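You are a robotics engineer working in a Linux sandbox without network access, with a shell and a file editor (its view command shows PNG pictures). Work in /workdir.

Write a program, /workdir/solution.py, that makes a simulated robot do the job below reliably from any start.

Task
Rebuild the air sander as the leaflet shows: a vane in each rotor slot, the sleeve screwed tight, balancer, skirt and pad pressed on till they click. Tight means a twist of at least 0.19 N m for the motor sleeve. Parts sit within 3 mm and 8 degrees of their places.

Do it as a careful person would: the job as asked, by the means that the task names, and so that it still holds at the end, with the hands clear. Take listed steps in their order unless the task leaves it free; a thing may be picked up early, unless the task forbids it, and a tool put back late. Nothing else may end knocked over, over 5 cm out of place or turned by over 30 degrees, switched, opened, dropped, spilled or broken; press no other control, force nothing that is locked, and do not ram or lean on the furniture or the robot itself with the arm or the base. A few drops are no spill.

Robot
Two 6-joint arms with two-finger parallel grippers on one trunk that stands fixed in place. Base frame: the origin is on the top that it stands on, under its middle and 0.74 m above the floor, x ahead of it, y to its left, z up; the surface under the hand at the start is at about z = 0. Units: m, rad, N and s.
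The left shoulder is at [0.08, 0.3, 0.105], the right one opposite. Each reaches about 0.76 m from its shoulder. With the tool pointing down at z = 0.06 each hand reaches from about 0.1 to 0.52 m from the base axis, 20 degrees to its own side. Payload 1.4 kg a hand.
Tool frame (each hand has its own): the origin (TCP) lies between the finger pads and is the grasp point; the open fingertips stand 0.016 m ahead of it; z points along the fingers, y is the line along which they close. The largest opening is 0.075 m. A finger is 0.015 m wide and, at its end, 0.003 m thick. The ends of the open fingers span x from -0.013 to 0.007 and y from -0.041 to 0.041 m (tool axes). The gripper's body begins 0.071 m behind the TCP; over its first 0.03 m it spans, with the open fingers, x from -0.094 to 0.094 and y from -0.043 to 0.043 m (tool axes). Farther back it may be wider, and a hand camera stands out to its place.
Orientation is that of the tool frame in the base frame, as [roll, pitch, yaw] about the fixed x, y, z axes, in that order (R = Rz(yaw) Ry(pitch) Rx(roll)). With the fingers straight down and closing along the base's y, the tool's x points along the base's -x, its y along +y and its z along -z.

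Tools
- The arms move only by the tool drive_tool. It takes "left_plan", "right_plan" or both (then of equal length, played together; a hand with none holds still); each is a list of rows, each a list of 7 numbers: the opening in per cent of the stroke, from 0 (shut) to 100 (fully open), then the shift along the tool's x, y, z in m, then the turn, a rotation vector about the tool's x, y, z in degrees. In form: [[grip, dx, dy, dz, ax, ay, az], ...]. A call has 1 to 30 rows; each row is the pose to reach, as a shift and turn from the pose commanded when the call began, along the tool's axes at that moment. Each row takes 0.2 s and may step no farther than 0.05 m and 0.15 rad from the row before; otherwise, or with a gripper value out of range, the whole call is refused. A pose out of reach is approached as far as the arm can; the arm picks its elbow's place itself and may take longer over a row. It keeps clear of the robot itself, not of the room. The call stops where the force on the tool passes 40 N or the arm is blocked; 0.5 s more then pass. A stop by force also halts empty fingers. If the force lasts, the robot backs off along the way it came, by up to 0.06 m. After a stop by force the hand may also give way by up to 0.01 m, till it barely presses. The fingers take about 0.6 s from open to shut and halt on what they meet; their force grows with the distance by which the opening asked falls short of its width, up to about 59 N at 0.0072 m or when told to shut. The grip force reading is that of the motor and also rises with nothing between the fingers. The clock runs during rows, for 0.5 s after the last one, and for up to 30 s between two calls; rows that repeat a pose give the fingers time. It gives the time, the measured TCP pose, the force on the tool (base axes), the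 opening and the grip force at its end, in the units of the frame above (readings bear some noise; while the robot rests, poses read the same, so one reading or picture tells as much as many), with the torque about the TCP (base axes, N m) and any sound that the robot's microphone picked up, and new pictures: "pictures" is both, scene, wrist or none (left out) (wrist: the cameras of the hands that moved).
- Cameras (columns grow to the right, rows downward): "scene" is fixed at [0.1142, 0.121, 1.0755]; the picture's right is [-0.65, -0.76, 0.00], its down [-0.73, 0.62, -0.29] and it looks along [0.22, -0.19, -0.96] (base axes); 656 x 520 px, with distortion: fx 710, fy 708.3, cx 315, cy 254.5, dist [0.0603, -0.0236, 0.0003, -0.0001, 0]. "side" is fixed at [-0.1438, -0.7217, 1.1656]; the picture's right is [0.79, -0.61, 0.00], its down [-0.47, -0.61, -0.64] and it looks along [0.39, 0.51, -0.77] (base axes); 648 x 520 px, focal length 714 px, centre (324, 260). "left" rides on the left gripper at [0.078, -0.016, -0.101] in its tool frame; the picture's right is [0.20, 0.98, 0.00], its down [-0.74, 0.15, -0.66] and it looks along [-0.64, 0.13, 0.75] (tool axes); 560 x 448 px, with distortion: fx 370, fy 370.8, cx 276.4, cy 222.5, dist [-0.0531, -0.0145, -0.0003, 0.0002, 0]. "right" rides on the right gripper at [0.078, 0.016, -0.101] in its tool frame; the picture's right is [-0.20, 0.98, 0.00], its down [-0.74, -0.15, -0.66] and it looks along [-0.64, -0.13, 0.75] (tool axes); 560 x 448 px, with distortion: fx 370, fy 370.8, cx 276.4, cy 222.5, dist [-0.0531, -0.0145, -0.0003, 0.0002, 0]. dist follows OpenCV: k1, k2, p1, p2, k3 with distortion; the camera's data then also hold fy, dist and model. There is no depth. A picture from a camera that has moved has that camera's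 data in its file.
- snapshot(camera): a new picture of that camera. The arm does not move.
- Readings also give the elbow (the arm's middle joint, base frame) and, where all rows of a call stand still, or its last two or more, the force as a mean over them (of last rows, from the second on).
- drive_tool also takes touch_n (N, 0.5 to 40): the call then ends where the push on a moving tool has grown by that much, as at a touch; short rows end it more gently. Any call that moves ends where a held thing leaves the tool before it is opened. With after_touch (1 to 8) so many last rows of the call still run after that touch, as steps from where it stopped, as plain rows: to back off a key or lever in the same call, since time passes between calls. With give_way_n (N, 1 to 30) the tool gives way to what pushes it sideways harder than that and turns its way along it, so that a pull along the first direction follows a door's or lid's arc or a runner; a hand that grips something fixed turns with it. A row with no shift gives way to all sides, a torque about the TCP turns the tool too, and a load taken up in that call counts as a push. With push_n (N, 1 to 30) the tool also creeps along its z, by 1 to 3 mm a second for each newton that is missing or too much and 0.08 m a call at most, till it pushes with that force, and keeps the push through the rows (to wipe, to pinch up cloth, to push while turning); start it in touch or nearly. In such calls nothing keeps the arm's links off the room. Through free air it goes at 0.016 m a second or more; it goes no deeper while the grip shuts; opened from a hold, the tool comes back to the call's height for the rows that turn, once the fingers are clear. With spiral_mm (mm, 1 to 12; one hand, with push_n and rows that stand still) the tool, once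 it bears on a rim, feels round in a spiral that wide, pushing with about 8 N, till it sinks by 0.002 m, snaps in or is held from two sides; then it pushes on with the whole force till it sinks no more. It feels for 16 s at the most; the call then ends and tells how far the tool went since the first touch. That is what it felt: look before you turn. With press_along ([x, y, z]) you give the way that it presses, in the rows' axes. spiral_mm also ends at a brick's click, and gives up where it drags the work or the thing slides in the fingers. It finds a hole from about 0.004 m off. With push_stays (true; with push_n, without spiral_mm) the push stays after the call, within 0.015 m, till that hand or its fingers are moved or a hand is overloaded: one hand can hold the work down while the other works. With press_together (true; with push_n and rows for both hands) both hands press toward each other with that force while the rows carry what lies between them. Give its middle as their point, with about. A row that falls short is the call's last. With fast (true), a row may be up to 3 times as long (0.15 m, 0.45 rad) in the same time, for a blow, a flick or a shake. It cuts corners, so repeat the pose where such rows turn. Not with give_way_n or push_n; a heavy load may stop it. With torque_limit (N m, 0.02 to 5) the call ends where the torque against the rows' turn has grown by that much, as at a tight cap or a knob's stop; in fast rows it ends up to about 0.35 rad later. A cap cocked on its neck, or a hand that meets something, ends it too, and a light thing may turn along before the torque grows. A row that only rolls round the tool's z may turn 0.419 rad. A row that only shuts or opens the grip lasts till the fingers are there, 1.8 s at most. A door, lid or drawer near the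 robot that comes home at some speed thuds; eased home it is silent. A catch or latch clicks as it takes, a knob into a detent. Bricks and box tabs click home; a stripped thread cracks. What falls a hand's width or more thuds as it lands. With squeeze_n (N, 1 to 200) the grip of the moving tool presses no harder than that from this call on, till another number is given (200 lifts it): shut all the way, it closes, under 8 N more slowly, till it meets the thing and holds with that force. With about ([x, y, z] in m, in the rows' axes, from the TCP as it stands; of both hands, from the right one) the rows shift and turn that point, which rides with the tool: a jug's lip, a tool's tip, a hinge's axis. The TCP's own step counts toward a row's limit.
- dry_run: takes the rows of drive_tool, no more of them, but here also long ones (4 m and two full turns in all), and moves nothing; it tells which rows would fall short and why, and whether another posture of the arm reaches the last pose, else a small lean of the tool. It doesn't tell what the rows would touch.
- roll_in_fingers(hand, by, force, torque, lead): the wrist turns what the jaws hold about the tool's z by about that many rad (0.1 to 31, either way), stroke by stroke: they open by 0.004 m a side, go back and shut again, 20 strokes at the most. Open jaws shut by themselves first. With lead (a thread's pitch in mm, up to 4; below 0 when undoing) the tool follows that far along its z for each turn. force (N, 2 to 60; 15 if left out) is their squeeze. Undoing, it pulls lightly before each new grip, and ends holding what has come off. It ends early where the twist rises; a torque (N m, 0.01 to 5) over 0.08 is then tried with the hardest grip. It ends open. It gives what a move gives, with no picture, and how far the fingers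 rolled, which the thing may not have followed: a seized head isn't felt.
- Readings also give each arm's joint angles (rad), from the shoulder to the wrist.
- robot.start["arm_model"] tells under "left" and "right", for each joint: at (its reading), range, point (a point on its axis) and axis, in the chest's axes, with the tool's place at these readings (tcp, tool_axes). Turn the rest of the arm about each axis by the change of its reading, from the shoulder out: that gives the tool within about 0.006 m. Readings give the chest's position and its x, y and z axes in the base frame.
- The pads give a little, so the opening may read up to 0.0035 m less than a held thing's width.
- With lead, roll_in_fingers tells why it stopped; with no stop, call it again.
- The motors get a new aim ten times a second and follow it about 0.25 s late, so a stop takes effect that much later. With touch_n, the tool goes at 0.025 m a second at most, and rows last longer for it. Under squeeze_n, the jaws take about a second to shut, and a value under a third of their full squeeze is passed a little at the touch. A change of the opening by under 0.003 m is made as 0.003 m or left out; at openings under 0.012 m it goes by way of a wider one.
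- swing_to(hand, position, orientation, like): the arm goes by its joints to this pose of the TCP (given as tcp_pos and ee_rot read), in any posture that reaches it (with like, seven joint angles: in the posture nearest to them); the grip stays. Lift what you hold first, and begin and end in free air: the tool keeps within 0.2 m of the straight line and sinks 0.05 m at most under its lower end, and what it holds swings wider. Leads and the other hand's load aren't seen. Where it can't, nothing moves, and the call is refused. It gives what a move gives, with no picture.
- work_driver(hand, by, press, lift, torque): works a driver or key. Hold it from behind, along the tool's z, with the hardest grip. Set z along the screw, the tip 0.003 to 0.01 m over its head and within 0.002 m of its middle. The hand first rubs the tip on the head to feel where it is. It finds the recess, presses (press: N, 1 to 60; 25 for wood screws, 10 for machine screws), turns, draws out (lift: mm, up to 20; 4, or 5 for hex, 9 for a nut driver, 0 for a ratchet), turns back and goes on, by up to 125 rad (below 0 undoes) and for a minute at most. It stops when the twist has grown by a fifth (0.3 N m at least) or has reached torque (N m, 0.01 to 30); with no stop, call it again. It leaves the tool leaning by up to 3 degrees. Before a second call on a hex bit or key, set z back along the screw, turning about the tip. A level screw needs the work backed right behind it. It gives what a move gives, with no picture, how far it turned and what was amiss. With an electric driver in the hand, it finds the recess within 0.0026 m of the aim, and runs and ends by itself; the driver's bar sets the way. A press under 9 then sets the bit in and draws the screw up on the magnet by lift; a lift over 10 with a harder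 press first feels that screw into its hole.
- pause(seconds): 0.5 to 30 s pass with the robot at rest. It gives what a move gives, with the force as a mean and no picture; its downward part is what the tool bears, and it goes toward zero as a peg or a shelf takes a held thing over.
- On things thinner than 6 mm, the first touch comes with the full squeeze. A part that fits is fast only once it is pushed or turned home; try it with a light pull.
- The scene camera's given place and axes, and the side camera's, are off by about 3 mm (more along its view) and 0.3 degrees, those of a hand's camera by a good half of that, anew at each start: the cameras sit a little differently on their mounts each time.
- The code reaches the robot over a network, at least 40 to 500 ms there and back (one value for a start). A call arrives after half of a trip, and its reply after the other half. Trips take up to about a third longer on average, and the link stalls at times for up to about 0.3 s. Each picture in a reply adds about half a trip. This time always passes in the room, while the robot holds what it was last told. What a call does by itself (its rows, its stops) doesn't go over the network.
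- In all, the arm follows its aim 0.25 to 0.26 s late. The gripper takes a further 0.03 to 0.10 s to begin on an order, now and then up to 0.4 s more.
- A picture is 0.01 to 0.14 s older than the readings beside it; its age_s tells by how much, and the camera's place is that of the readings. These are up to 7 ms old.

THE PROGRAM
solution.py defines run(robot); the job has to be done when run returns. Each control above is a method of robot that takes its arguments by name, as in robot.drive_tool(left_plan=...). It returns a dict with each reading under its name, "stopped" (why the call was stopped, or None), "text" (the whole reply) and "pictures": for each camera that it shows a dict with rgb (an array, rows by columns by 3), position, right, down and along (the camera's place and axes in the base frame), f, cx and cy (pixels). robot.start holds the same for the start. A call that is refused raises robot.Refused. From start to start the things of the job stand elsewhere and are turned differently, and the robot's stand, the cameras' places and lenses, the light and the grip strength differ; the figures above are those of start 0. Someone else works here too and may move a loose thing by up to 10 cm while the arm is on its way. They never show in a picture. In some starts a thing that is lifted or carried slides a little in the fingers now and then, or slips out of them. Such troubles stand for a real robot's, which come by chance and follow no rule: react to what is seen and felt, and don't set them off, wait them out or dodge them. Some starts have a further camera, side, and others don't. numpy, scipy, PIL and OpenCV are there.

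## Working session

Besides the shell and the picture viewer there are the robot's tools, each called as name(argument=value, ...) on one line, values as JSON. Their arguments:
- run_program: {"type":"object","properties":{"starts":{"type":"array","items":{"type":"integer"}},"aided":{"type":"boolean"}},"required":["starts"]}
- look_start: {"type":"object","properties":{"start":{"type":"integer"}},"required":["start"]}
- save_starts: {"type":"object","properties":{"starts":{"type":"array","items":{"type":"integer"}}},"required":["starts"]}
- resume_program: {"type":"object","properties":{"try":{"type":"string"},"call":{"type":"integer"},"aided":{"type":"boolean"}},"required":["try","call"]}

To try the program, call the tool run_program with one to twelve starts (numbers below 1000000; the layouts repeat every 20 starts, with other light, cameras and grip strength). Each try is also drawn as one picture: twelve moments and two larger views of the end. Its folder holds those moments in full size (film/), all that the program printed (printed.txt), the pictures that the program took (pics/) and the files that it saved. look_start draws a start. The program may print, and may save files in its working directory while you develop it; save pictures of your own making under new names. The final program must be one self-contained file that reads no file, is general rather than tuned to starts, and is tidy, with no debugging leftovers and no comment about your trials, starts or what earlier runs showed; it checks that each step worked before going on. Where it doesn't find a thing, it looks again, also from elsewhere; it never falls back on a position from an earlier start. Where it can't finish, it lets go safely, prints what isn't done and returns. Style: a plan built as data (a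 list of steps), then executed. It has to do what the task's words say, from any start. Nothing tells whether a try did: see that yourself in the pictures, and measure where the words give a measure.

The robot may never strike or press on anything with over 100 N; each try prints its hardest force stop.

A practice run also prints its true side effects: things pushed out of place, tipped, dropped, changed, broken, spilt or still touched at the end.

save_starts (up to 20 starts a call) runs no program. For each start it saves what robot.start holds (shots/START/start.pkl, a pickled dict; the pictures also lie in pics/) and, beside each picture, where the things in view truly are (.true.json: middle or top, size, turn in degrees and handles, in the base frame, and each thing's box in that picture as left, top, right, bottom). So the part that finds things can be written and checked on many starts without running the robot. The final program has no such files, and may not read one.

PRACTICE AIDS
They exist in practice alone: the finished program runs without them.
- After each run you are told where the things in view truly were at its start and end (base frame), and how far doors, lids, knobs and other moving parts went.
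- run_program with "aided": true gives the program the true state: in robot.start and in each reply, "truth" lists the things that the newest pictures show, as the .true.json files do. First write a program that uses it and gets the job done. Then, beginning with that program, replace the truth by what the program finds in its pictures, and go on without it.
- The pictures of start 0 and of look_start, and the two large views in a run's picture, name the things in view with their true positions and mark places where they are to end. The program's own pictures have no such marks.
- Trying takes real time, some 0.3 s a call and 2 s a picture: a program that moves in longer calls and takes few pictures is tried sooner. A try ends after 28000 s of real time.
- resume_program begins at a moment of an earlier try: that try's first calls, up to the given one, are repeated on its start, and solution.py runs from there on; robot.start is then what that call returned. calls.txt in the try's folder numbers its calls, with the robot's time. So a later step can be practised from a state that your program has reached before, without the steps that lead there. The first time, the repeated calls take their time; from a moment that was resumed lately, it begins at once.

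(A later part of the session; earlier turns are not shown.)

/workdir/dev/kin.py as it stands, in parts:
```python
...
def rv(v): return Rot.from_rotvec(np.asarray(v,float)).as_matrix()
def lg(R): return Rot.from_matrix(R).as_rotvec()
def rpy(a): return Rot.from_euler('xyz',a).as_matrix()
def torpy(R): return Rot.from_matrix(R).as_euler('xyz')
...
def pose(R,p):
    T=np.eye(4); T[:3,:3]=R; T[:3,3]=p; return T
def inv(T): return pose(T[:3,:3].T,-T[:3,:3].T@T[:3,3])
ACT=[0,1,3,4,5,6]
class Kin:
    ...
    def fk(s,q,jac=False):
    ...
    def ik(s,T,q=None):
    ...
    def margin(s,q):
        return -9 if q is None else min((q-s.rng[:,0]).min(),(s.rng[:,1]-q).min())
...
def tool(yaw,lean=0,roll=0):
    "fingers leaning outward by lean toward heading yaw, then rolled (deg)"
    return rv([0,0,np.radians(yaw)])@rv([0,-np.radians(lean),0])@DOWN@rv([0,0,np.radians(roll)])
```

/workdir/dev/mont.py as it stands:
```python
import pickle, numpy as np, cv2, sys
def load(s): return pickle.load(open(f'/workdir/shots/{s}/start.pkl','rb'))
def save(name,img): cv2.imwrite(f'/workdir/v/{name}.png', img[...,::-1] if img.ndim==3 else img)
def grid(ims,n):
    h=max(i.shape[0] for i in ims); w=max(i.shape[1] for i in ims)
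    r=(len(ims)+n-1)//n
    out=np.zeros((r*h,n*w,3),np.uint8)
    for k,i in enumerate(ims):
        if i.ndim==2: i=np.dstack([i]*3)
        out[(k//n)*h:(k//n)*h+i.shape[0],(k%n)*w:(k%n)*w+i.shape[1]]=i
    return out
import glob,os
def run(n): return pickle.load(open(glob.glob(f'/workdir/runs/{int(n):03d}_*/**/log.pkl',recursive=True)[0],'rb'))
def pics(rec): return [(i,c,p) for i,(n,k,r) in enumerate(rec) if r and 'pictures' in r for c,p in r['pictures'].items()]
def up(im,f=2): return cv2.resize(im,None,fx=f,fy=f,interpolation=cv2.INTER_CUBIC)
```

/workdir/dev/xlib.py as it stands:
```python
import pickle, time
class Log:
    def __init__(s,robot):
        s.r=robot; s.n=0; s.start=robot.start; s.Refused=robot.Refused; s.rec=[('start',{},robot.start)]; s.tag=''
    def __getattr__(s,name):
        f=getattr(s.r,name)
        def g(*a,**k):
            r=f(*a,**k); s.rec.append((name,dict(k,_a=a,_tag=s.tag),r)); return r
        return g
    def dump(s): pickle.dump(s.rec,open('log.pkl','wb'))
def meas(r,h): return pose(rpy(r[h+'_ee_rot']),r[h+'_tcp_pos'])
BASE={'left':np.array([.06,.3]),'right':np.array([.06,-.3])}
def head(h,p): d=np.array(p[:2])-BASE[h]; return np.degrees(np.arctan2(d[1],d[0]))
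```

View /workdir/v/a.png

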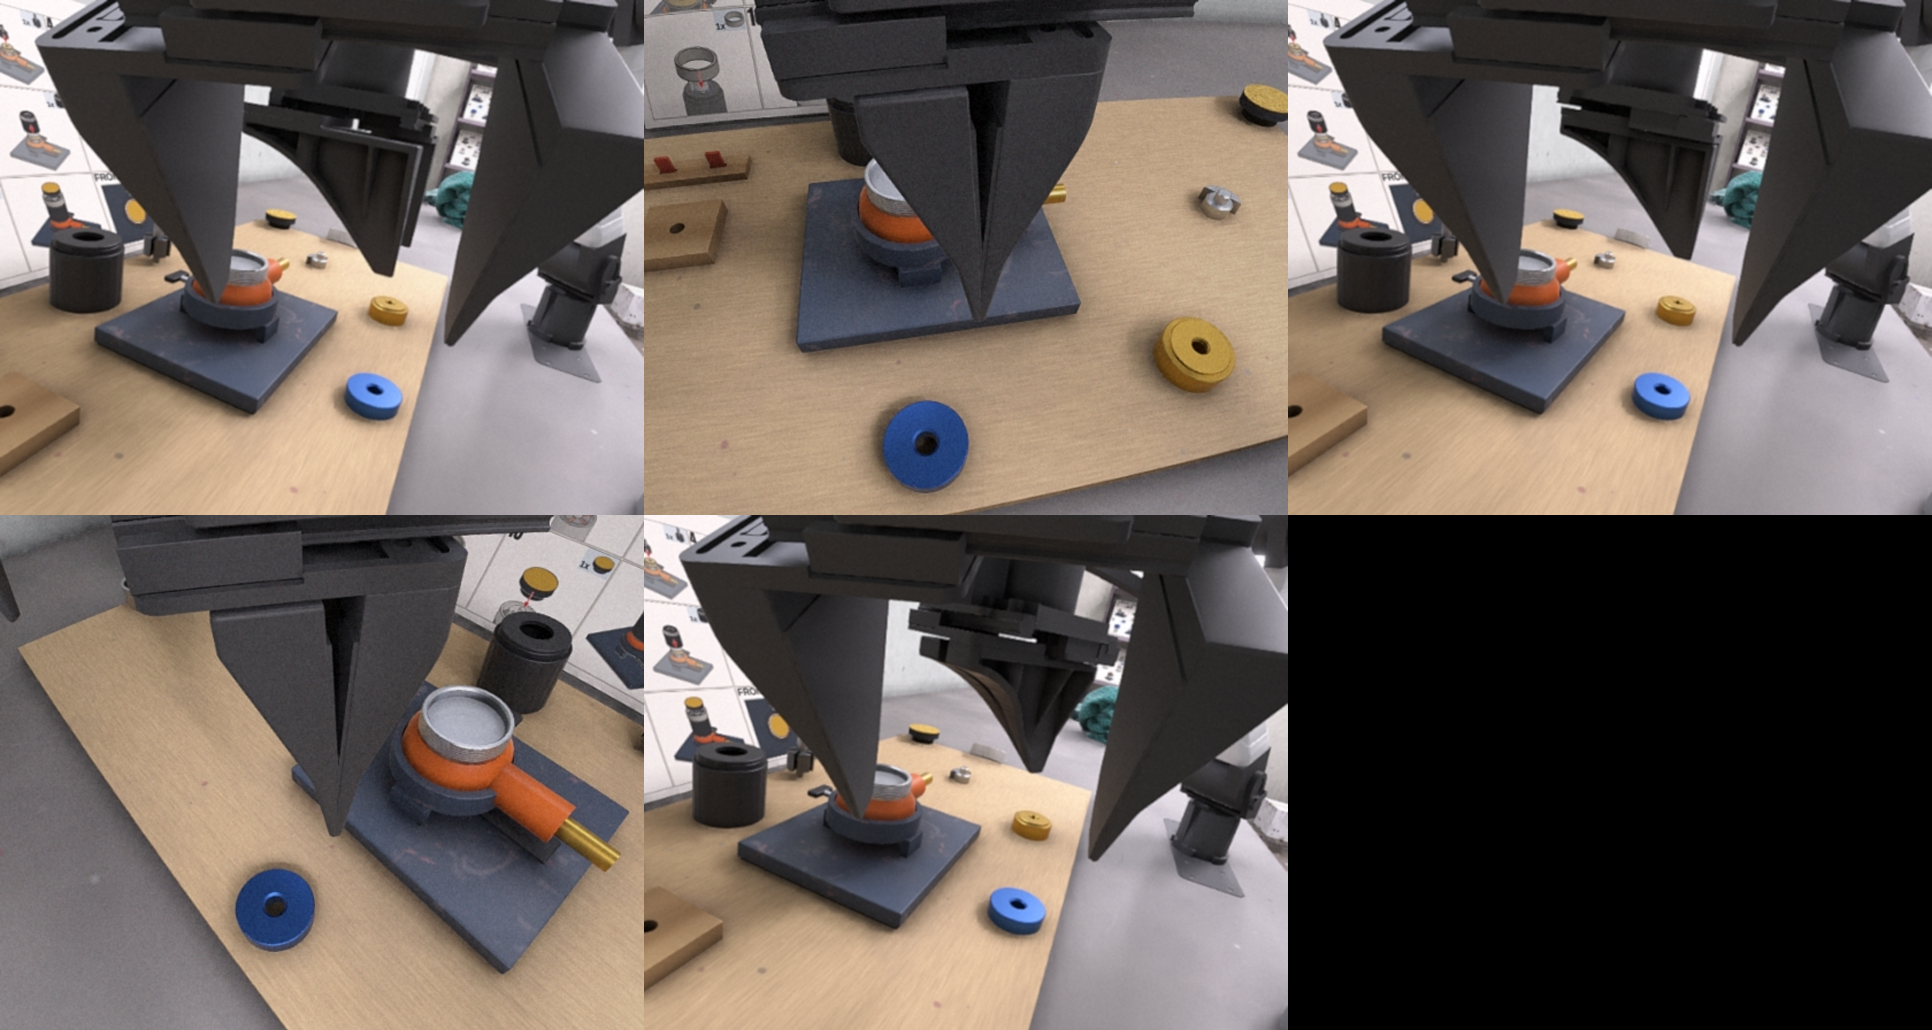

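```bash
cd /workdir/dev; cat > a1.py <<'E'
from mont import *; from kin import *
np.set_printoptions(precision=3,suppress=True,linewidth=170)
rec=run(4); K=Kin(rec[0][2],'right'); h='right'
X=[];Y=[];E=[];Q=[]
for n,k,r in rec:
    if isinstance(k.get('_tag'),tuple) and n=='drive_tool':
        qc=k['_tag'][2]; q=np.array(r[h+'_joint angles'])[ACT]
        T,J=K.fk(q,True); M=pose(rpy(r[h+'_ee_rot']),r[h+'_tcp_pos'])
        q2=K.ik(M,q)
        E.append(np.r_[(M[:3,3]-T[:3,3])*1e3,1e3*lg(M[:3,:3]@T[:3,:3].T)]); Q.append((q2-q)*1e3)
        X.append(qc-q); Y.append(J.T@np.r_[r[h+'_ft_force'],r[h+'_torque']])
X=np.array(X);Y=np.array(Y);E=np.array(E);Q=np.array(Q)
print('tcp - fk',E.mean(0),E.std(0)); print('ik-q',Q.mean(0),Q.std(0))
for j in range(6):
    A=np.c_[X[:,j],np.ones(len(X))]; c=np.linalg.lstsq(A,Y[:,j],rcond=None)[0]
    print(j,c,(Y[:,j]-A@c).std())
print([r['left_tcp_pos'] for n,k,r in rec[1:12]]); print([r['left_ee_rot'] for n,k,r in rec[1:12]])
print(np.array([r['right_tcp_pos'] for n,k,r in rec[86:103]])*1000)
for i,c,p in pics(rec)+pics(run(3))[:8]:
    if c in('left','right'):
        rr=[r for n,k,r in (rec)[:i+1] if 'time' in r][-1]
        M=pose(rpy(rr[c+'_ee_rot']),rr[c+'_tcp_pos']); C=pose(np.c_[p['right'],p['down'],p['along']],p['position'])
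        D=inv(M)@C; print(i,c,D[:3,3]*1000,lg(D[:3,:3]))
E
python3 a1.py
```

```text
tcp - fk [ 0.123  0.051 -0.082  0.404 -0.107 -0.399] [0.236 0.218 0.311 1.082 1.132 1.062]
ik-q [-0.215  0.146  0.209 -0.708 -0.157  0.257] [0.671 1.015 1.295 1.153 0.956 0.897]
0 [-28.103   0.023] 0.21531118337927632
1 [ 2.406 -0.339] 0.5365838873147255
2 [-129.892    0.493] 0.837388861936653
3 [10.39 -0.06] 0.9353449501472483
4 [-1.786 -0.027] 0.1048809891261959
5 [-4.209  0.02 ] 0.03872576788380325
[[0.3985, 0.2928, 0.1148], [0.3986, 0.2927, 0.1148], [0.3986, 0.2927, 0.1148], [0.3986, 0.2927, 0.1148], [0.3986, 0.2927, 0.1148], [0.3986, 0.2927, 0.1148], [0.3986, 0.2927, 0.1148], [0.3986, 0.2927, 0.1148], [0.3986, 0.2927, 0.1148], [0.3986, 0.2927, 0.1148], [0.3986, 0.2927, 0.1148]]
[[-3.128, -0.007, -3.136], [-3.128, -0.007, -3.136], [-3.128, -0.007, -3.136], [-3.128, -0.007, -3.136], [-3.128, -0.007, -3.136], [-3.128, -0.007, -3.136], [-3.128, -0.007, -3.136], [-3.128, -0.007, -3.136], [-3.128, -0.007, -3.136], [-3.128, -0.007, -3.136], [-3.128, -0.007, -3.136]]
[[339.7 -46.3 136. ]
 [340.8 -47.2 136. ]
 [340.9 -47.4 136. ]
 [340.2 -46.7 136. ]
 [339.6 -46.3 135.7]
 [338.8 -45.3 135.9]
 [338.3 -44.6 135.6]
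 [338.7 -45.1 135.4]
 [339.5 -46.1 135.6]
 [340.7 -47.8 135.2]
 [341.4 -48.3 135.2]
 [341.8 -48.8 135.3]
 [342.7 -49.8 135.2]
 [343.1 -50.2 135.3]
 [343.5 -50.6 135.3]
 [344.1 -51.4 135.4]
 [343.  -50.2 134.9]]
0 right [  76.945   17.386 -101.555] [-0.517 -0.635  1.69 ]
0 left [  78.088  -15.041 -100.961] [-0.6   -0.489  1.303]
108 left [  78.579  -16.656 -101.542] [-0.601 -0.488  1.305]
109 right [  76.639   17.204 -101.944] [-0.517 -0.633  1.689]
110 left [  78.523  -16.758 -101.609] [-0.602 -0.488  1.305]
113 right [  76.13    16.023 -101.728] [-0.514 -0.635  1.689]
114 left [  78.504  -16.559 -101.596] [-0.601 -0.488  1.306]
0 right [  76.945   17.386 -101.555] [-0.517 -0.635  1.69 ]
0 left [  78.088  -15.041 -100.961] [-0.6   -0.489  1.303]
2 left [  83.266  -78.145 -161.574] [-1.006 -1.303  1.211]
4 left [  -4.534 -141.74   -95.316] [-1.007 -1.218  1.221]
6 left [  -8.94  -238.165 -101.937] [-1.017 -1.284  1.192]
8 left [  22.455 -147.708  -45.34 ] [-0.947 -1.045  1.257]
```

```bash
cd /workdir/dev; cat > x3.py <<'E'
def run(robot):
    R=Log(robot)
    try: go(R)
    finally: R.dump()
def go(R):
    K={h:Kin(R.start,h) for h in ('left','right')}
    tr={t['name']:t for t in R.start['truth']}
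    c=np.array(tr['clamped sander body']['centre'])+[0,.01,0]
    rng=np.random.default_rng(int(abs(tr['rotor']['yaw'])))
    t0=time.time()
    def sw(h,T,pic=True):
        try: r=R.swing_to(hand=h,position=T[:3,3].tolist(),orientation=torpy(T[:3,:3]).tolist())
        except R.Refused as e: print('refused',e); return
        if pic:
            R.pause(seconds=.5); R.snapshot(camera=h)
    for h,sg in (('left',1),('right',-1)):
        sw(h,pose(tool(sg*40,25),[.25,sg*.46,.2]),False)
    for h,sg in (('left',1),('right',-1)):
        n=0
        while n<16:
            z=rng.uniform(.12,.2); lean=rng.uniform(0,30); az=rng.uniform(-90,90)*(n%2)+rng.uniform(-15,15)
            y=head(h,c)+az
            Rm=tool(y,lean)@rv(np.radians([rng.uniform(-15,15),0,0]))
            back=rng.uniform(0,.12)
            p=np.array([c[0]-back*np.cos(np.radians(y)),c[1]-back*np.sin(np.radians(y)),z])+np.r_[rng.uniform(-.02,.02,2),0]
            T=pose(Rm,p)
            if K[h].margin(K[h].ik(T))<.06: continue
            R.tag=('cal',T); sw(h,T); n+=1
        R.tag=''
        sw(h,pose(tool(sg*40,25),[.25,sg*.46,.2]),False)
    R.snapshot(camera='scene')
    print('real',time.time()-t0)
E
cat kin.py xlib.py x3.py > ../solution.py
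```

```text
(no output)
```

run_program(starts=[0,3,9,12], aided=true)

```text
start 0: the program ran to its end; ended at 80 s after 101 calls; force stops 0; side effects: none; picture: runs/005_start0/film.png
truly, at the start (base frame, m): rear end plate middle [0.256, -0.159, 0.021], turned -102.0 degrees; rotor middle [0.5, -0.097, 0.04], turned 109.0 degrees; motor cylinder middle [0.331, 0.326, 0.023], turned -84.0 degrees; vane middle [0.465, 0.28, 0.022], turned -90.0 degrees; vane middle [0.465, 0.242, 0.022], turned -90.0 degrees; vane middle [0.465, 0.204, 0.022], turned -90.0 degrees; vane middle [0.465, 0.166, 0.022], turned -90.0 degrees; vane middle [0.465, 0.128, 0.022], turned -90.0 degrees; front end plate middle [0.235, -0.007, 0.018], turned -140.0 degrees; motor sleeve middle [0.481, 0.01, 0.039], turned -32.0 degrees; balancer middle [0.368, -0.244, 0.022], turned 132.0 degrees; dust skirt middle [0.376, -0.388, 0.019], turned 117.0 degrees; sanding pad middle [0.484, -0.369, 0.023], turned 1.0 degrees; clamped sander body middle [0.36, -0.027, 0.046], turned -90.0 degrees; sander work board middle [0.365, -0.02, 0.012], turned -90.0 degrees; leaflet middle [0.646, 0.005, 0.133], turned -91.0 degrees
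truly, at the end (base frame, m): rear end plate middle [0.256, -0.159, 0.021], turned -102.0 degrees; rotor middle [0.5, -0.097, 0.04], turned 109.0 degrees; motor cylinder middle [0.331, 0.326, 0.023], turned -84.0 degrees; vane middle [0.465, 0.28, 0.022], turned -90.0 degrees; vane middle [0.465, 0.242, 0.022], turned -90.0 degrees; vane middle [0.465, 0.204, 0.022], turned -90.0 degrees; vane middle [0.465, 0.166, 0.022], turned -90.0 degrees; vane middle [0.465, 0.128, 0.022], turned -90.0 degrees; front end plate middle [0.235, -0.007, 0.018], turned -140.0 degrees; motor sleeve middle [0.481, 0.01, 0.039], turned -32.0 degrees; balancer middle [0.368, -0.244, 0.022], turned 132.0 degrees; dust skirt middle [0.376, -0.388, 0.019], turned 117.0 degrees; sanding pad middle [0.484, -0.369, 0.023], turned 1.0 degrees
real 162.74604892730713

start 3: the program ran to its end; ended at 78 s after 101 calls; force stops 0; side effects: none; picture: runs/005_start3/film.png
truly, at the start (base frame, m): rear end plate middle [0.239, 0.19, 0.021], turned 38.0 degrees; rotor middle [0.415, 0.003, 0.04], turned -168.0 degrees; motor cylinder middle [0.359, 0.262, 0.023], turned 65.0 degrees; vane middle [0.415, 0.28, 0.022], turned -90.0 degrees; vane middle [0.415, 0.242, 0.022], turned -90.0 degrees; vane middle [0.415, 0.204, 0.022], turned -90.0 degrees; vane middle [0.415, 0.166, 0.022], turned -90.0 degrees; vane middle [0.415, 0.128, 0.022], turned -90.0 degrees; front end plate middle [0.179, -0.073, 0.018], turned 127.0 degrees; motor sleeve middle [0.422, -0.179, 0.039], turned 146.0 degrees; balancer middle [0.344, -0.436, 0.01], turned -112.0 degrees; dust skirt middle [0.473, -0.285, 0.021], turned 136.0 degrees; sanding pad middle [0.375, -0.28, 0.023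], turned 36.0 degrees; clamped sander body middle [0.31, -0.027, 0.046], turned -90.0 degrees; sander work board middle [0.315, -0.02, 0.012], turned -90.0 degrees; leaflet middle [0.587, -0.02, 0.133], turned -90.0 degrees
truly, at the end (base frame, m): rear end plate middle [0.239, 0.19, 0.021], turned 38.0 degrees; rotor middle [0.415, 0.003, 0.04], turned -168.0 degrees; motor cylinder middle [0.359, 0.262, 0.023], turned 65.0 degrees; vane middle [0.415, 0.28, 0.022], turned -90.0 degrees; vane middle [0.415, 0.242, 0.022], turned -90.0 degrees; vane middle [0.415, 0.204, 0.022], turned -90.0 degrees; vane middle [0.415, 0.166, 0.022], turned -90.0 degrees; vane middle [0.415, 0.128, 0.022], turned -90.0 degrees; front end plate middle [0.179, -0.073, 0.018], turned 127.0 degrees; motor sleeve middle [0.422, -0.179, 0.039], turned 146.0 degrees; balancer middle [0.344, -0.436, 0.01], turned -112.0 degrees; dust skirt middle [0.473, -0.285, 0.021], turned 136.0 degrees; sanding pad middle [0.375, -0.28, 0.023], turned 36.0 degrees
real 167.78151631355286

start 9: the program ran to its end; ended at 99 s after 101 calls; force stops 0; side effects: none; picture: runs/005_start9/film.png
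truly, at the start (base frame, m): rear end plate middle [0.244, -0.046, 0.021], turned -69.0 degrees; rotor middle [0.329, 0.266, 0.026], turned 88.0 degrees; motor cylinder middle [0.387, 0.384, 0.023], turned 62.0 degrees; vane middle [0.465, 0.38, 0.022], turned -90.0 degrees; vane middle [0.465, 0.342, 0.022], turned -90.0 degrees; vane middle [0.465, 0.304, 0.022], turned -90.0 degrees; vane middle [0.465, 0.266, 0.022], turned -90.0 degrees; vane middle [0.465, 0.228, 0.022], turned -90.0 degrees; front end plate middle [0.292, -0.174, 0.018], turned -66.0 degrees; motor sleeve middle [0.486, -0.093, 0.039], turned -155.0 degrees; balancer middle [0.314, -0.292, 0.016], turned 24.0 degrees; dust skirt middle [0.388, -0.287, 0.019], turned 103.0 degrees; sanding pad middle [0.482, -0.274, 0.023], turned 83.0 degrees; clamped sander body middle [0.36, 0.073, 0.046], turned -90.0 degrees; sander work board middle [0.365, 0.08, 0.012], turned -90.0 degrees; leaflet middle [0.638, 0.022, 0.133], turned -90.0 degrees
truly, at the end (base frame, m): rear end plate middle [0.244, -0.046, 0.021], turned -69.0 degrees; rotor middle [0.329, 0.266, 0.026], turned 88.0 degrees; motor cylinder middle [0.387, 0.384, 0.023], turned 62.0 degrees; vane middle [0.465, 0.38, 0.022], turned -90.0 degrees; vane middle [0.465, 0.342, 0.022], turned -90.0 degrees; vane middle [0.465, 0.304, 0.022], turned -90.0 degrees; vane middle [0.465, 0.266, 0.022], turned -90.0 degrees; vane middle [0.465, 0.228, 0.022], turned -90.0 degrees; front end plate middle [0.292, -0.174, 0.018], turned -66.0 degrees; motor sleeve middle [0.486, -0.093, 0.039], turned -155.0 degrees; balancer middle [0.314, -0.292, 0.016], turned 24.0 degrees; dust skirt middle [0.388, -0.287, 0.019], turned 103.0 degrees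; sanding pad middle [0.482, -0.274, 0.023], turned 83.0 degrees; clamped sander body middle [0.36, 0.073, 0.046], turned -90.0 degrees; sander work board middle [0.365, 0.08, 0.012], turned -90.0 degrees
real 191.10830092430115

start 12: the program ran to its end; ended at 110 s after 101 calls; force stops 0; side effects: none; picture: runs/005_start12/film.png
truly, at the start (base frame, m): rear end plate middle [0.236, 0.098, 0.021], turned -55.0 degrees; rotor middle [0.356, 0.143, 0.04], turned -18.0 degrees; motor cylinder middle [0.369, 0.249, 0.023], turned 58.0 degrees; vane middle [0.465, 0.23, 0.022], turned -90.0 degrees; vane middle [0.465, 0.192, 0.022], turned -90.0 degrees; vane middle [0.465, 0.154, 0.022], turned -90.0 degrees; vane middle [0.465, 0.116, 0.022], turned -90.0 degrees; vane middle [0.465, 0.078, 0.022], turned -90.0 degrees; front end plate middle [0.261, -0.223, 0.018], turned -172.0 degrees; motor sleeve middle [0.433, -0.227, 0.039], turned -38.0 degrees; balancer middle [0.4, -0.472, 0.01], turned -145.0 degrees; dust skirt middle [0.492, -0.347, 0.021], turned 80.0 degrees; sanding pad middle [0.364, -0.339, 0.023], turned 58.0 degrees; clamped sander body middle [0.36, -0.077, 0.046], turned -90.0 degrees; sander work board middle [0.365, -0.07, 0.012], turned -90.0 degrees; leaflet middle [0.638, -0.054, 0.133], turned -90.0 degrees
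truly, at the end (base frame, m): rear end plate middle [0.236, 0.098, 0.021], turned -55.0 degrees; rotor middle [0.356, 0.143, 0.04], turned -18.0 degrees; motor cylinder middle [0.369, 0.249, 0.023], turned 58.0 degrees; front end plate middle [0.261, -0.223, 0.018], turned -172.0 degrees; motor sleeve middle [0.433, -0.227, 0.039], turned -38.0 degrees; balancer middle [0.4, -0.472, 0.01], turned -145.0 degrees; dust skirt middle [0.492, -0.347, 0.021], turned 80.0 degrees; sanding pad middle [0.364, -0.339, 0.023], turned 58.0 degrees; clamped sander body middle [0.36, -0.077, 0.046], turned -90.0 degrees; sander work board middle [0.365, -0.07, 0.012], turned -90.0 degrees
real 205.552401304245
```

```bash
ls -la --time-style=full-iso /workdir/runs/*/printed.txt; df -h /workdir
```

```text
-rw-r--r-- 1 agent agent 2431 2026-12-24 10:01:55.478431451 +0000 /workdir/runs/003_start0/printed.txt
-rw-r--r-- 1 agent agent 9987 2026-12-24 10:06:27.996058357 +0000 /workdir/runs/004_start0/printed.txt
-rw-r--r-- 1 agent agent   24 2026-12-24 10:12:55.295488164 +0000 /workdir/runs/005_start0/printed.txt
-rw-r--r-- 1 agent agent   22 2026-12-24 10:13:35.164039173 +0000 /workdir/runs/005_start12/printed.txt
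-rw-r--r-- 1 agent agent   24 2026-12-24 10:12:58.144040836 +0000 /workdir/runs/005_start3/printed.txt
-rw-r--r-- 1 agent agent   24 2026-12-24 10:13:25.688039599 +0000 /workdir/runs/005_start9/printed.txt
Filesystem      Size  Used Avail Use% Mounted on
/dev/vda        252G  1.7G   80G   3% /
```

```bash
cd /workdir/dev; cat >> mont.py <<'E'
def runs(n,s): return pickle.load(open(glob.glob(f'/workdir/runs/{int(n):03d}_start{s}/log.pkl')[0],'rb'))
def flip(p): return p['rgb'][::-1,::-1].copy()
E
python3 -c "
from mont import *
P=pics(runs(5,3))
L=[flip(p) for i,c,p in P[4:]]
save('a',grid([L[i] for i in (0,1,2,3,4,5,16,17,18,19,20,21)],3))
P=pics(run(3)); 
save('b',up(flip(P[4+12][2])[150:448,50:470],4))
"
```

```text
(no output)
```

View /workdir/v/a.png

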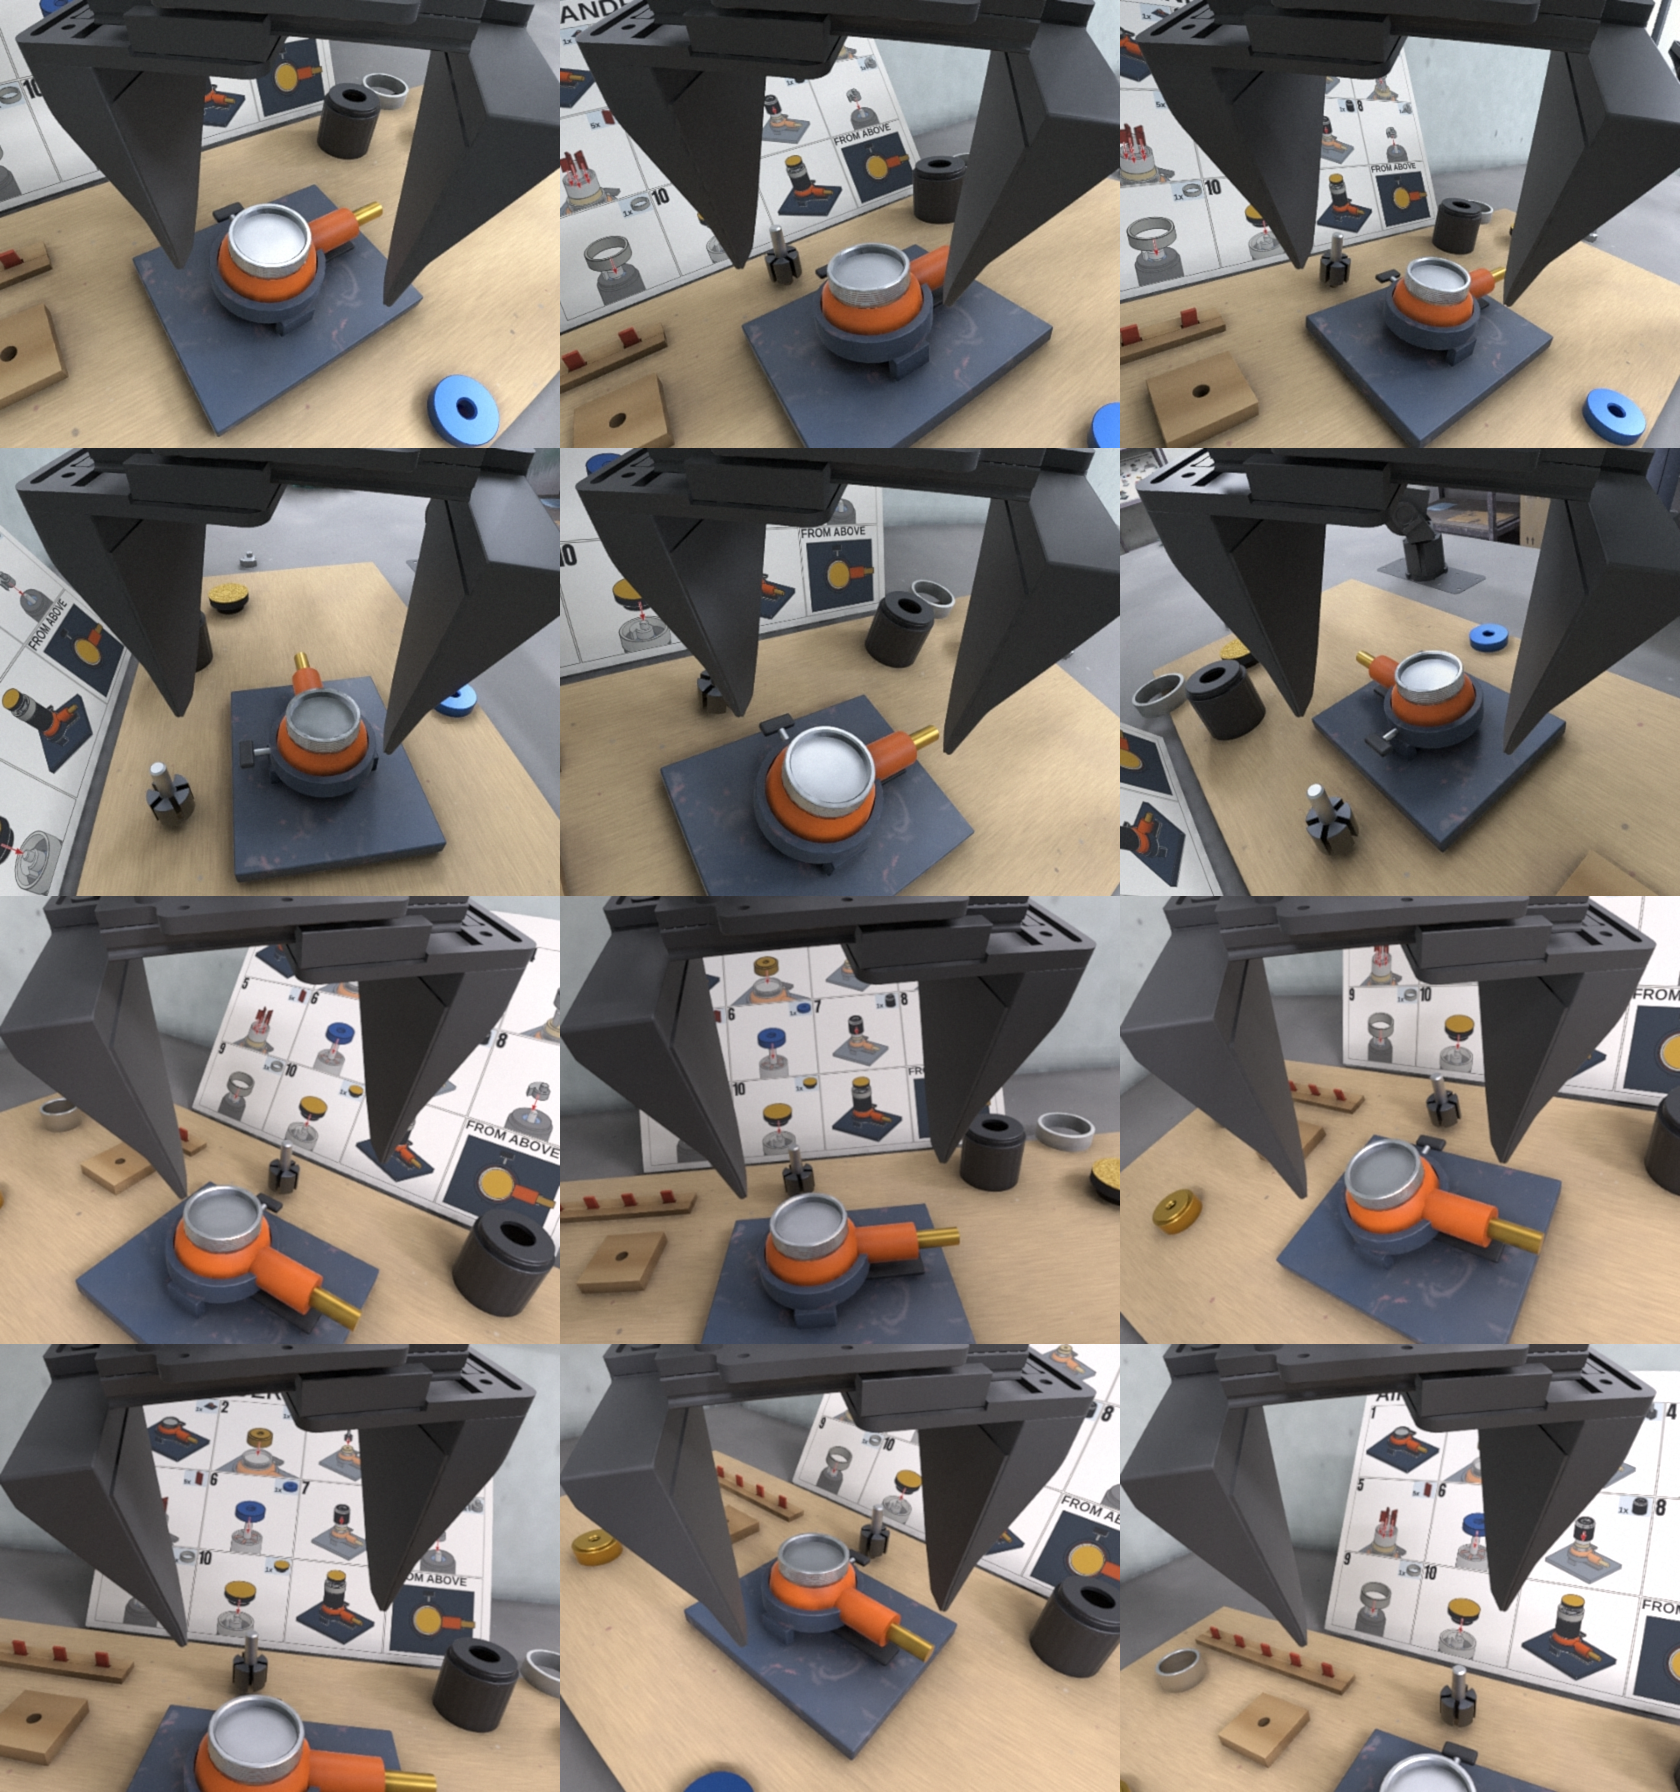

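View /workdir/v/b.png

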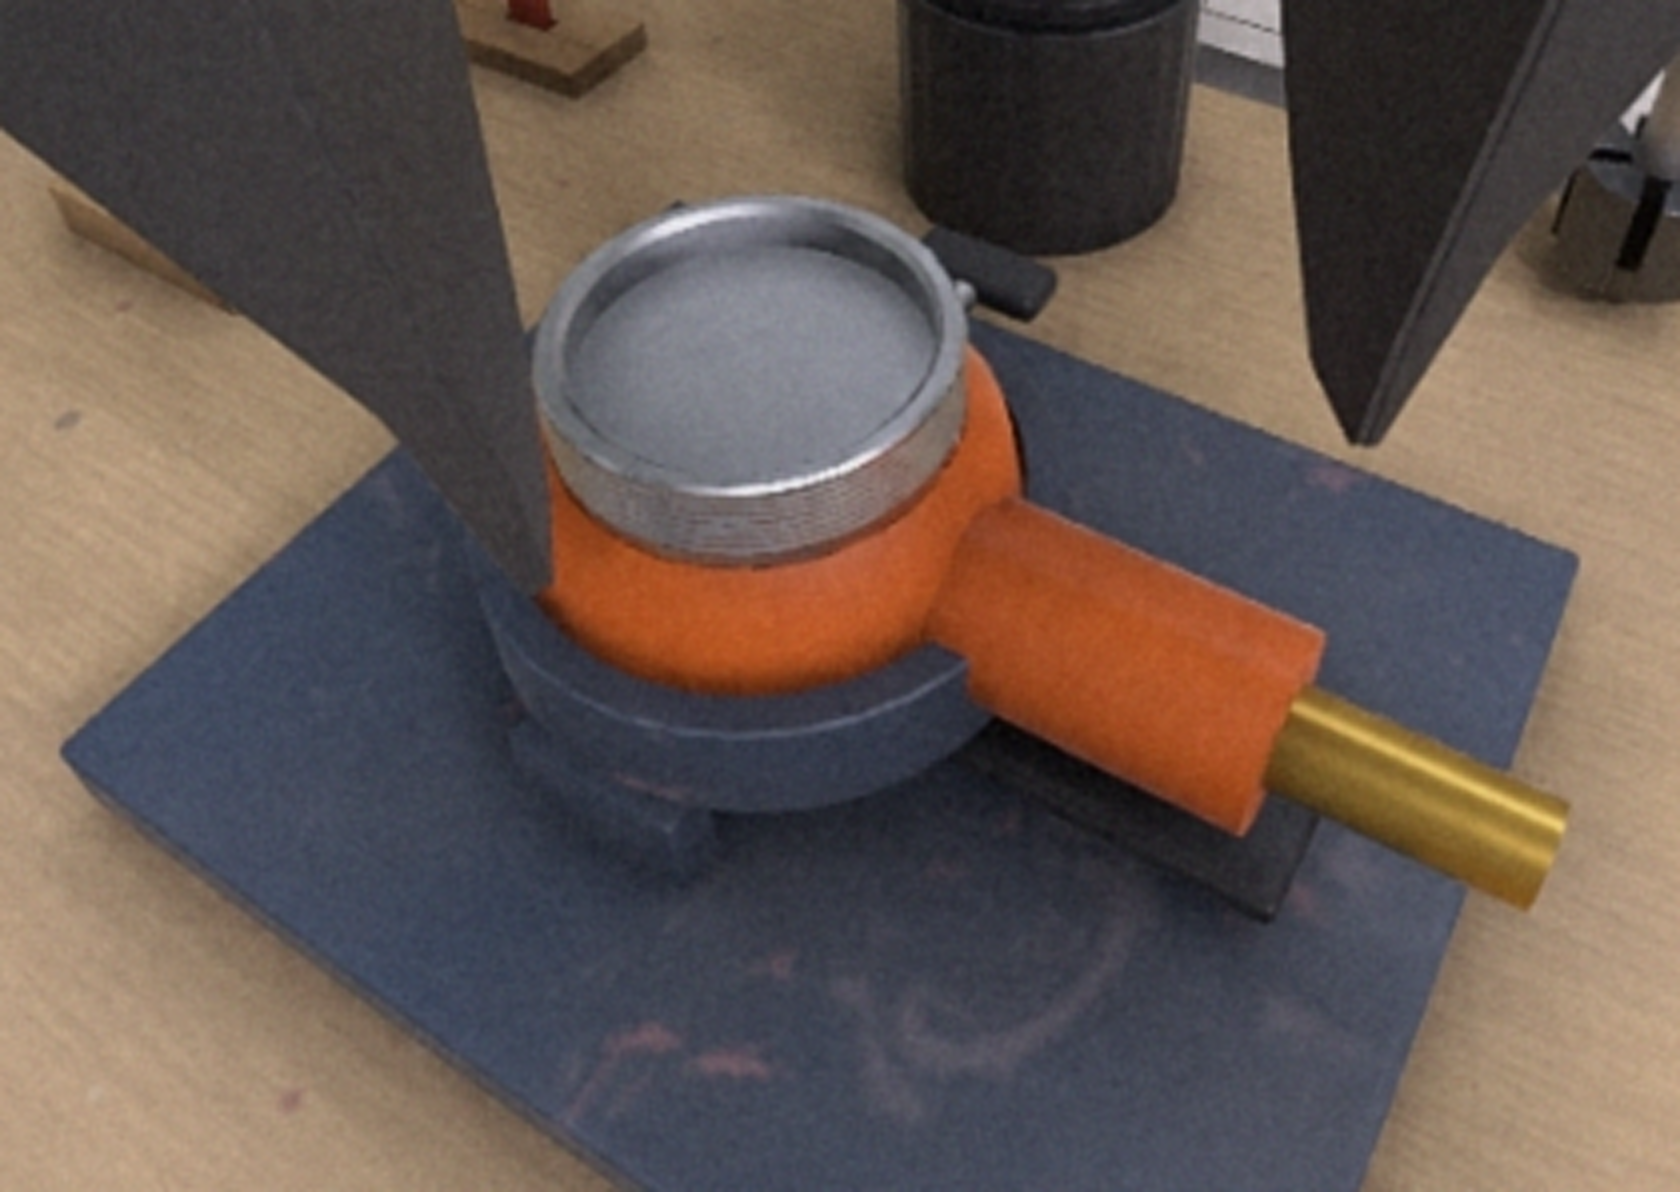

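```bash
cd /workdir/dev; cat > a2.py <<'E'
from mont import *; from kin import *
def proj(p,P):
    X=(P-p['position'])@np.c_[p['right'],p['down'],p['along']]
    x=X[...,0]/X[...,2]; y=X[...,1]/X[...,2]; k=p.get('dist',np.zeros(5)); r2=x*x+y*y
    d=1+k[0]*r2+k[1]*r2*r2
    return np.stack([p['f']*x*d+p['cx'],p.get('fy',p['f'])*y*d+p['cy']],-1)
def rect(p,x0,x1,y0,y1,z,s=.00025):
    X,Y=np.meshgrid(np.arange(x1,x0,-s),np.arange(y1,y0,-s),indexing='ij')
    uv=proj(p,np.stack([X,Y,X*0+z],-1)).astype(np.float32)
    im=cv2.remap(p['rgb'],uv[...,0],uv[...,1],cv2.INTER_CUBIC)
    for x in np.arange(np.ceil(x0*50)/50,x1,.02):
        i=int((x1-x)/s); im[i,::4]=(255,0,255); cv2.putText(im,f'{x:.2f}',(2,i),0,.4,(255,255,255))
    for y in np.arange(np.ceil(y0*50)/50,y1,.02):
        i=min(int((y1-y)/s),im.shape[1]-1); im[::4,i]=(255,0,255); cv2.putText(im,f'{y:.2f}',(i,12),0,.4,(255,255,255))
    return im
if __name__=='__main__':
    p=runs(5,0)[-1][2]['pictures']['scene']
    save('a',grid([rect(p,.26,.51,-.13,.33,.024,.0004),rect(p,.26,.51,-.13,.33,.08,.0004)],1))
E
python3 a2.py
```

```text
Traceback (most recent call last):
  File "/workdir/dev/a2.py", line 18, in <module>
    save('a',grid([rect(p,.26,.51,-.13,.33,.024,.0004),rect(p,.26,.51,-.13,.33,.08,.0004)],1))
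                   ~~~~^^^^^^^^^^^^^^^^^^^^^^^^^^^^^^^
  File "/workdir/dev/a2.py", line 12, in rect
    i=int((x1-x)/s); im[i,::4]=(255,0,255); cv2.putText(im,f'{x:.2f}',(2,i),0,.4,(255,255,255))
                     ~~^^^^^^^
IndexError: index 625 is out of bounds for axis 0 with size 625
```

View /workdir/v/a.png

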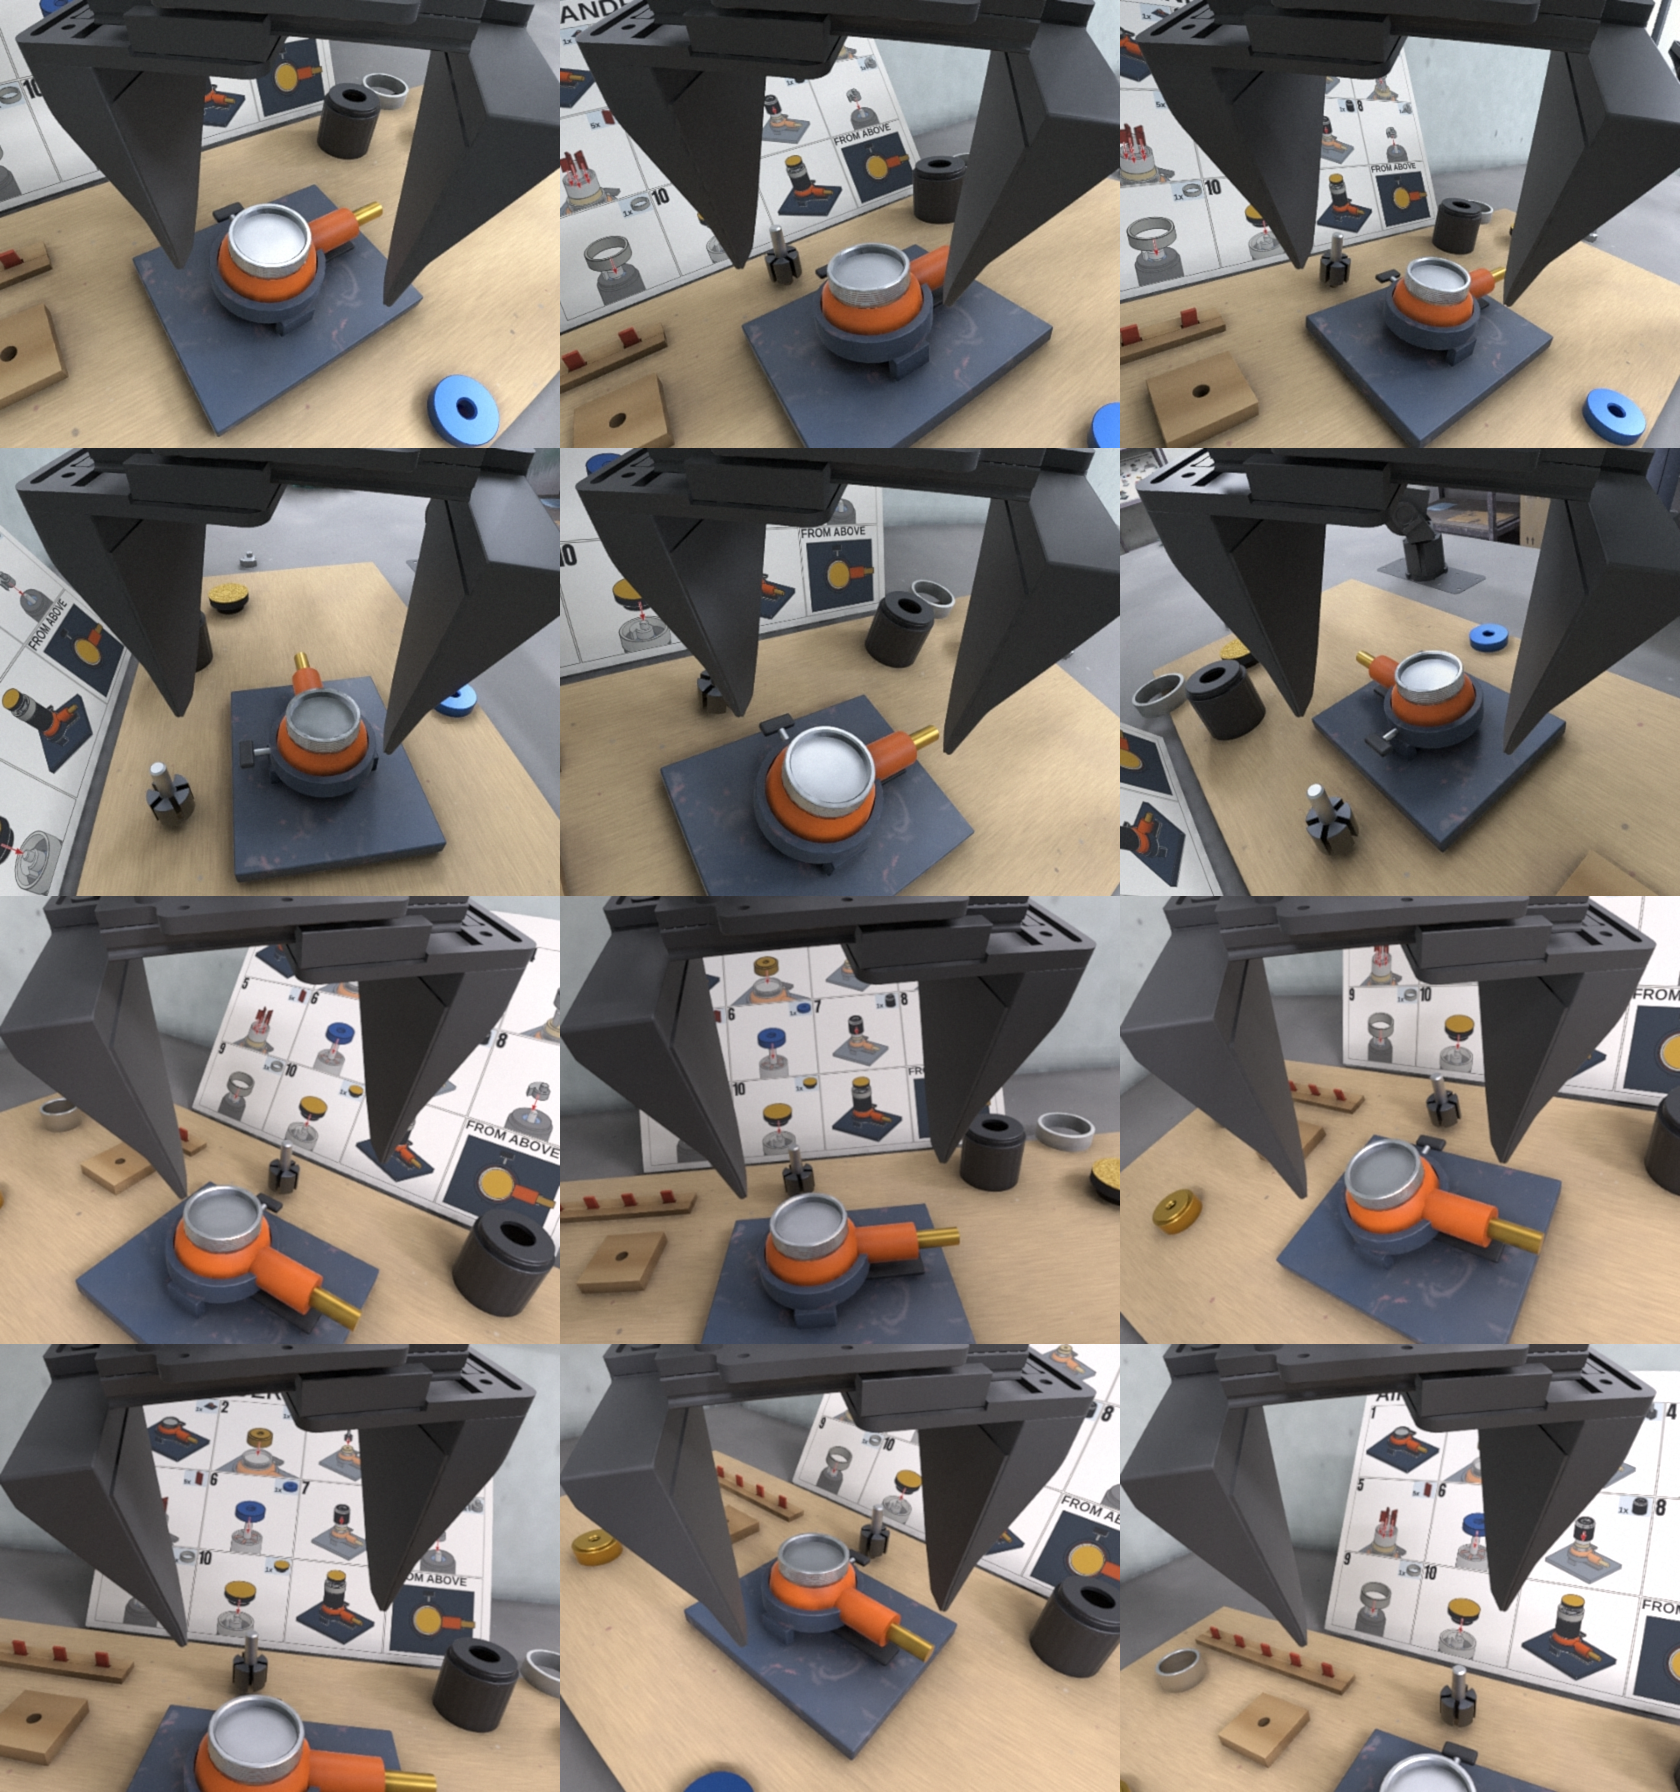

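```bash
cd /workdir/dev; sed -i 's/i=int((x1-x)\/s);/i=min(int((x1-x)\/s),im.shape[0]-1);/' a2.py; python3 a2.py
```

```text
(no output)
```

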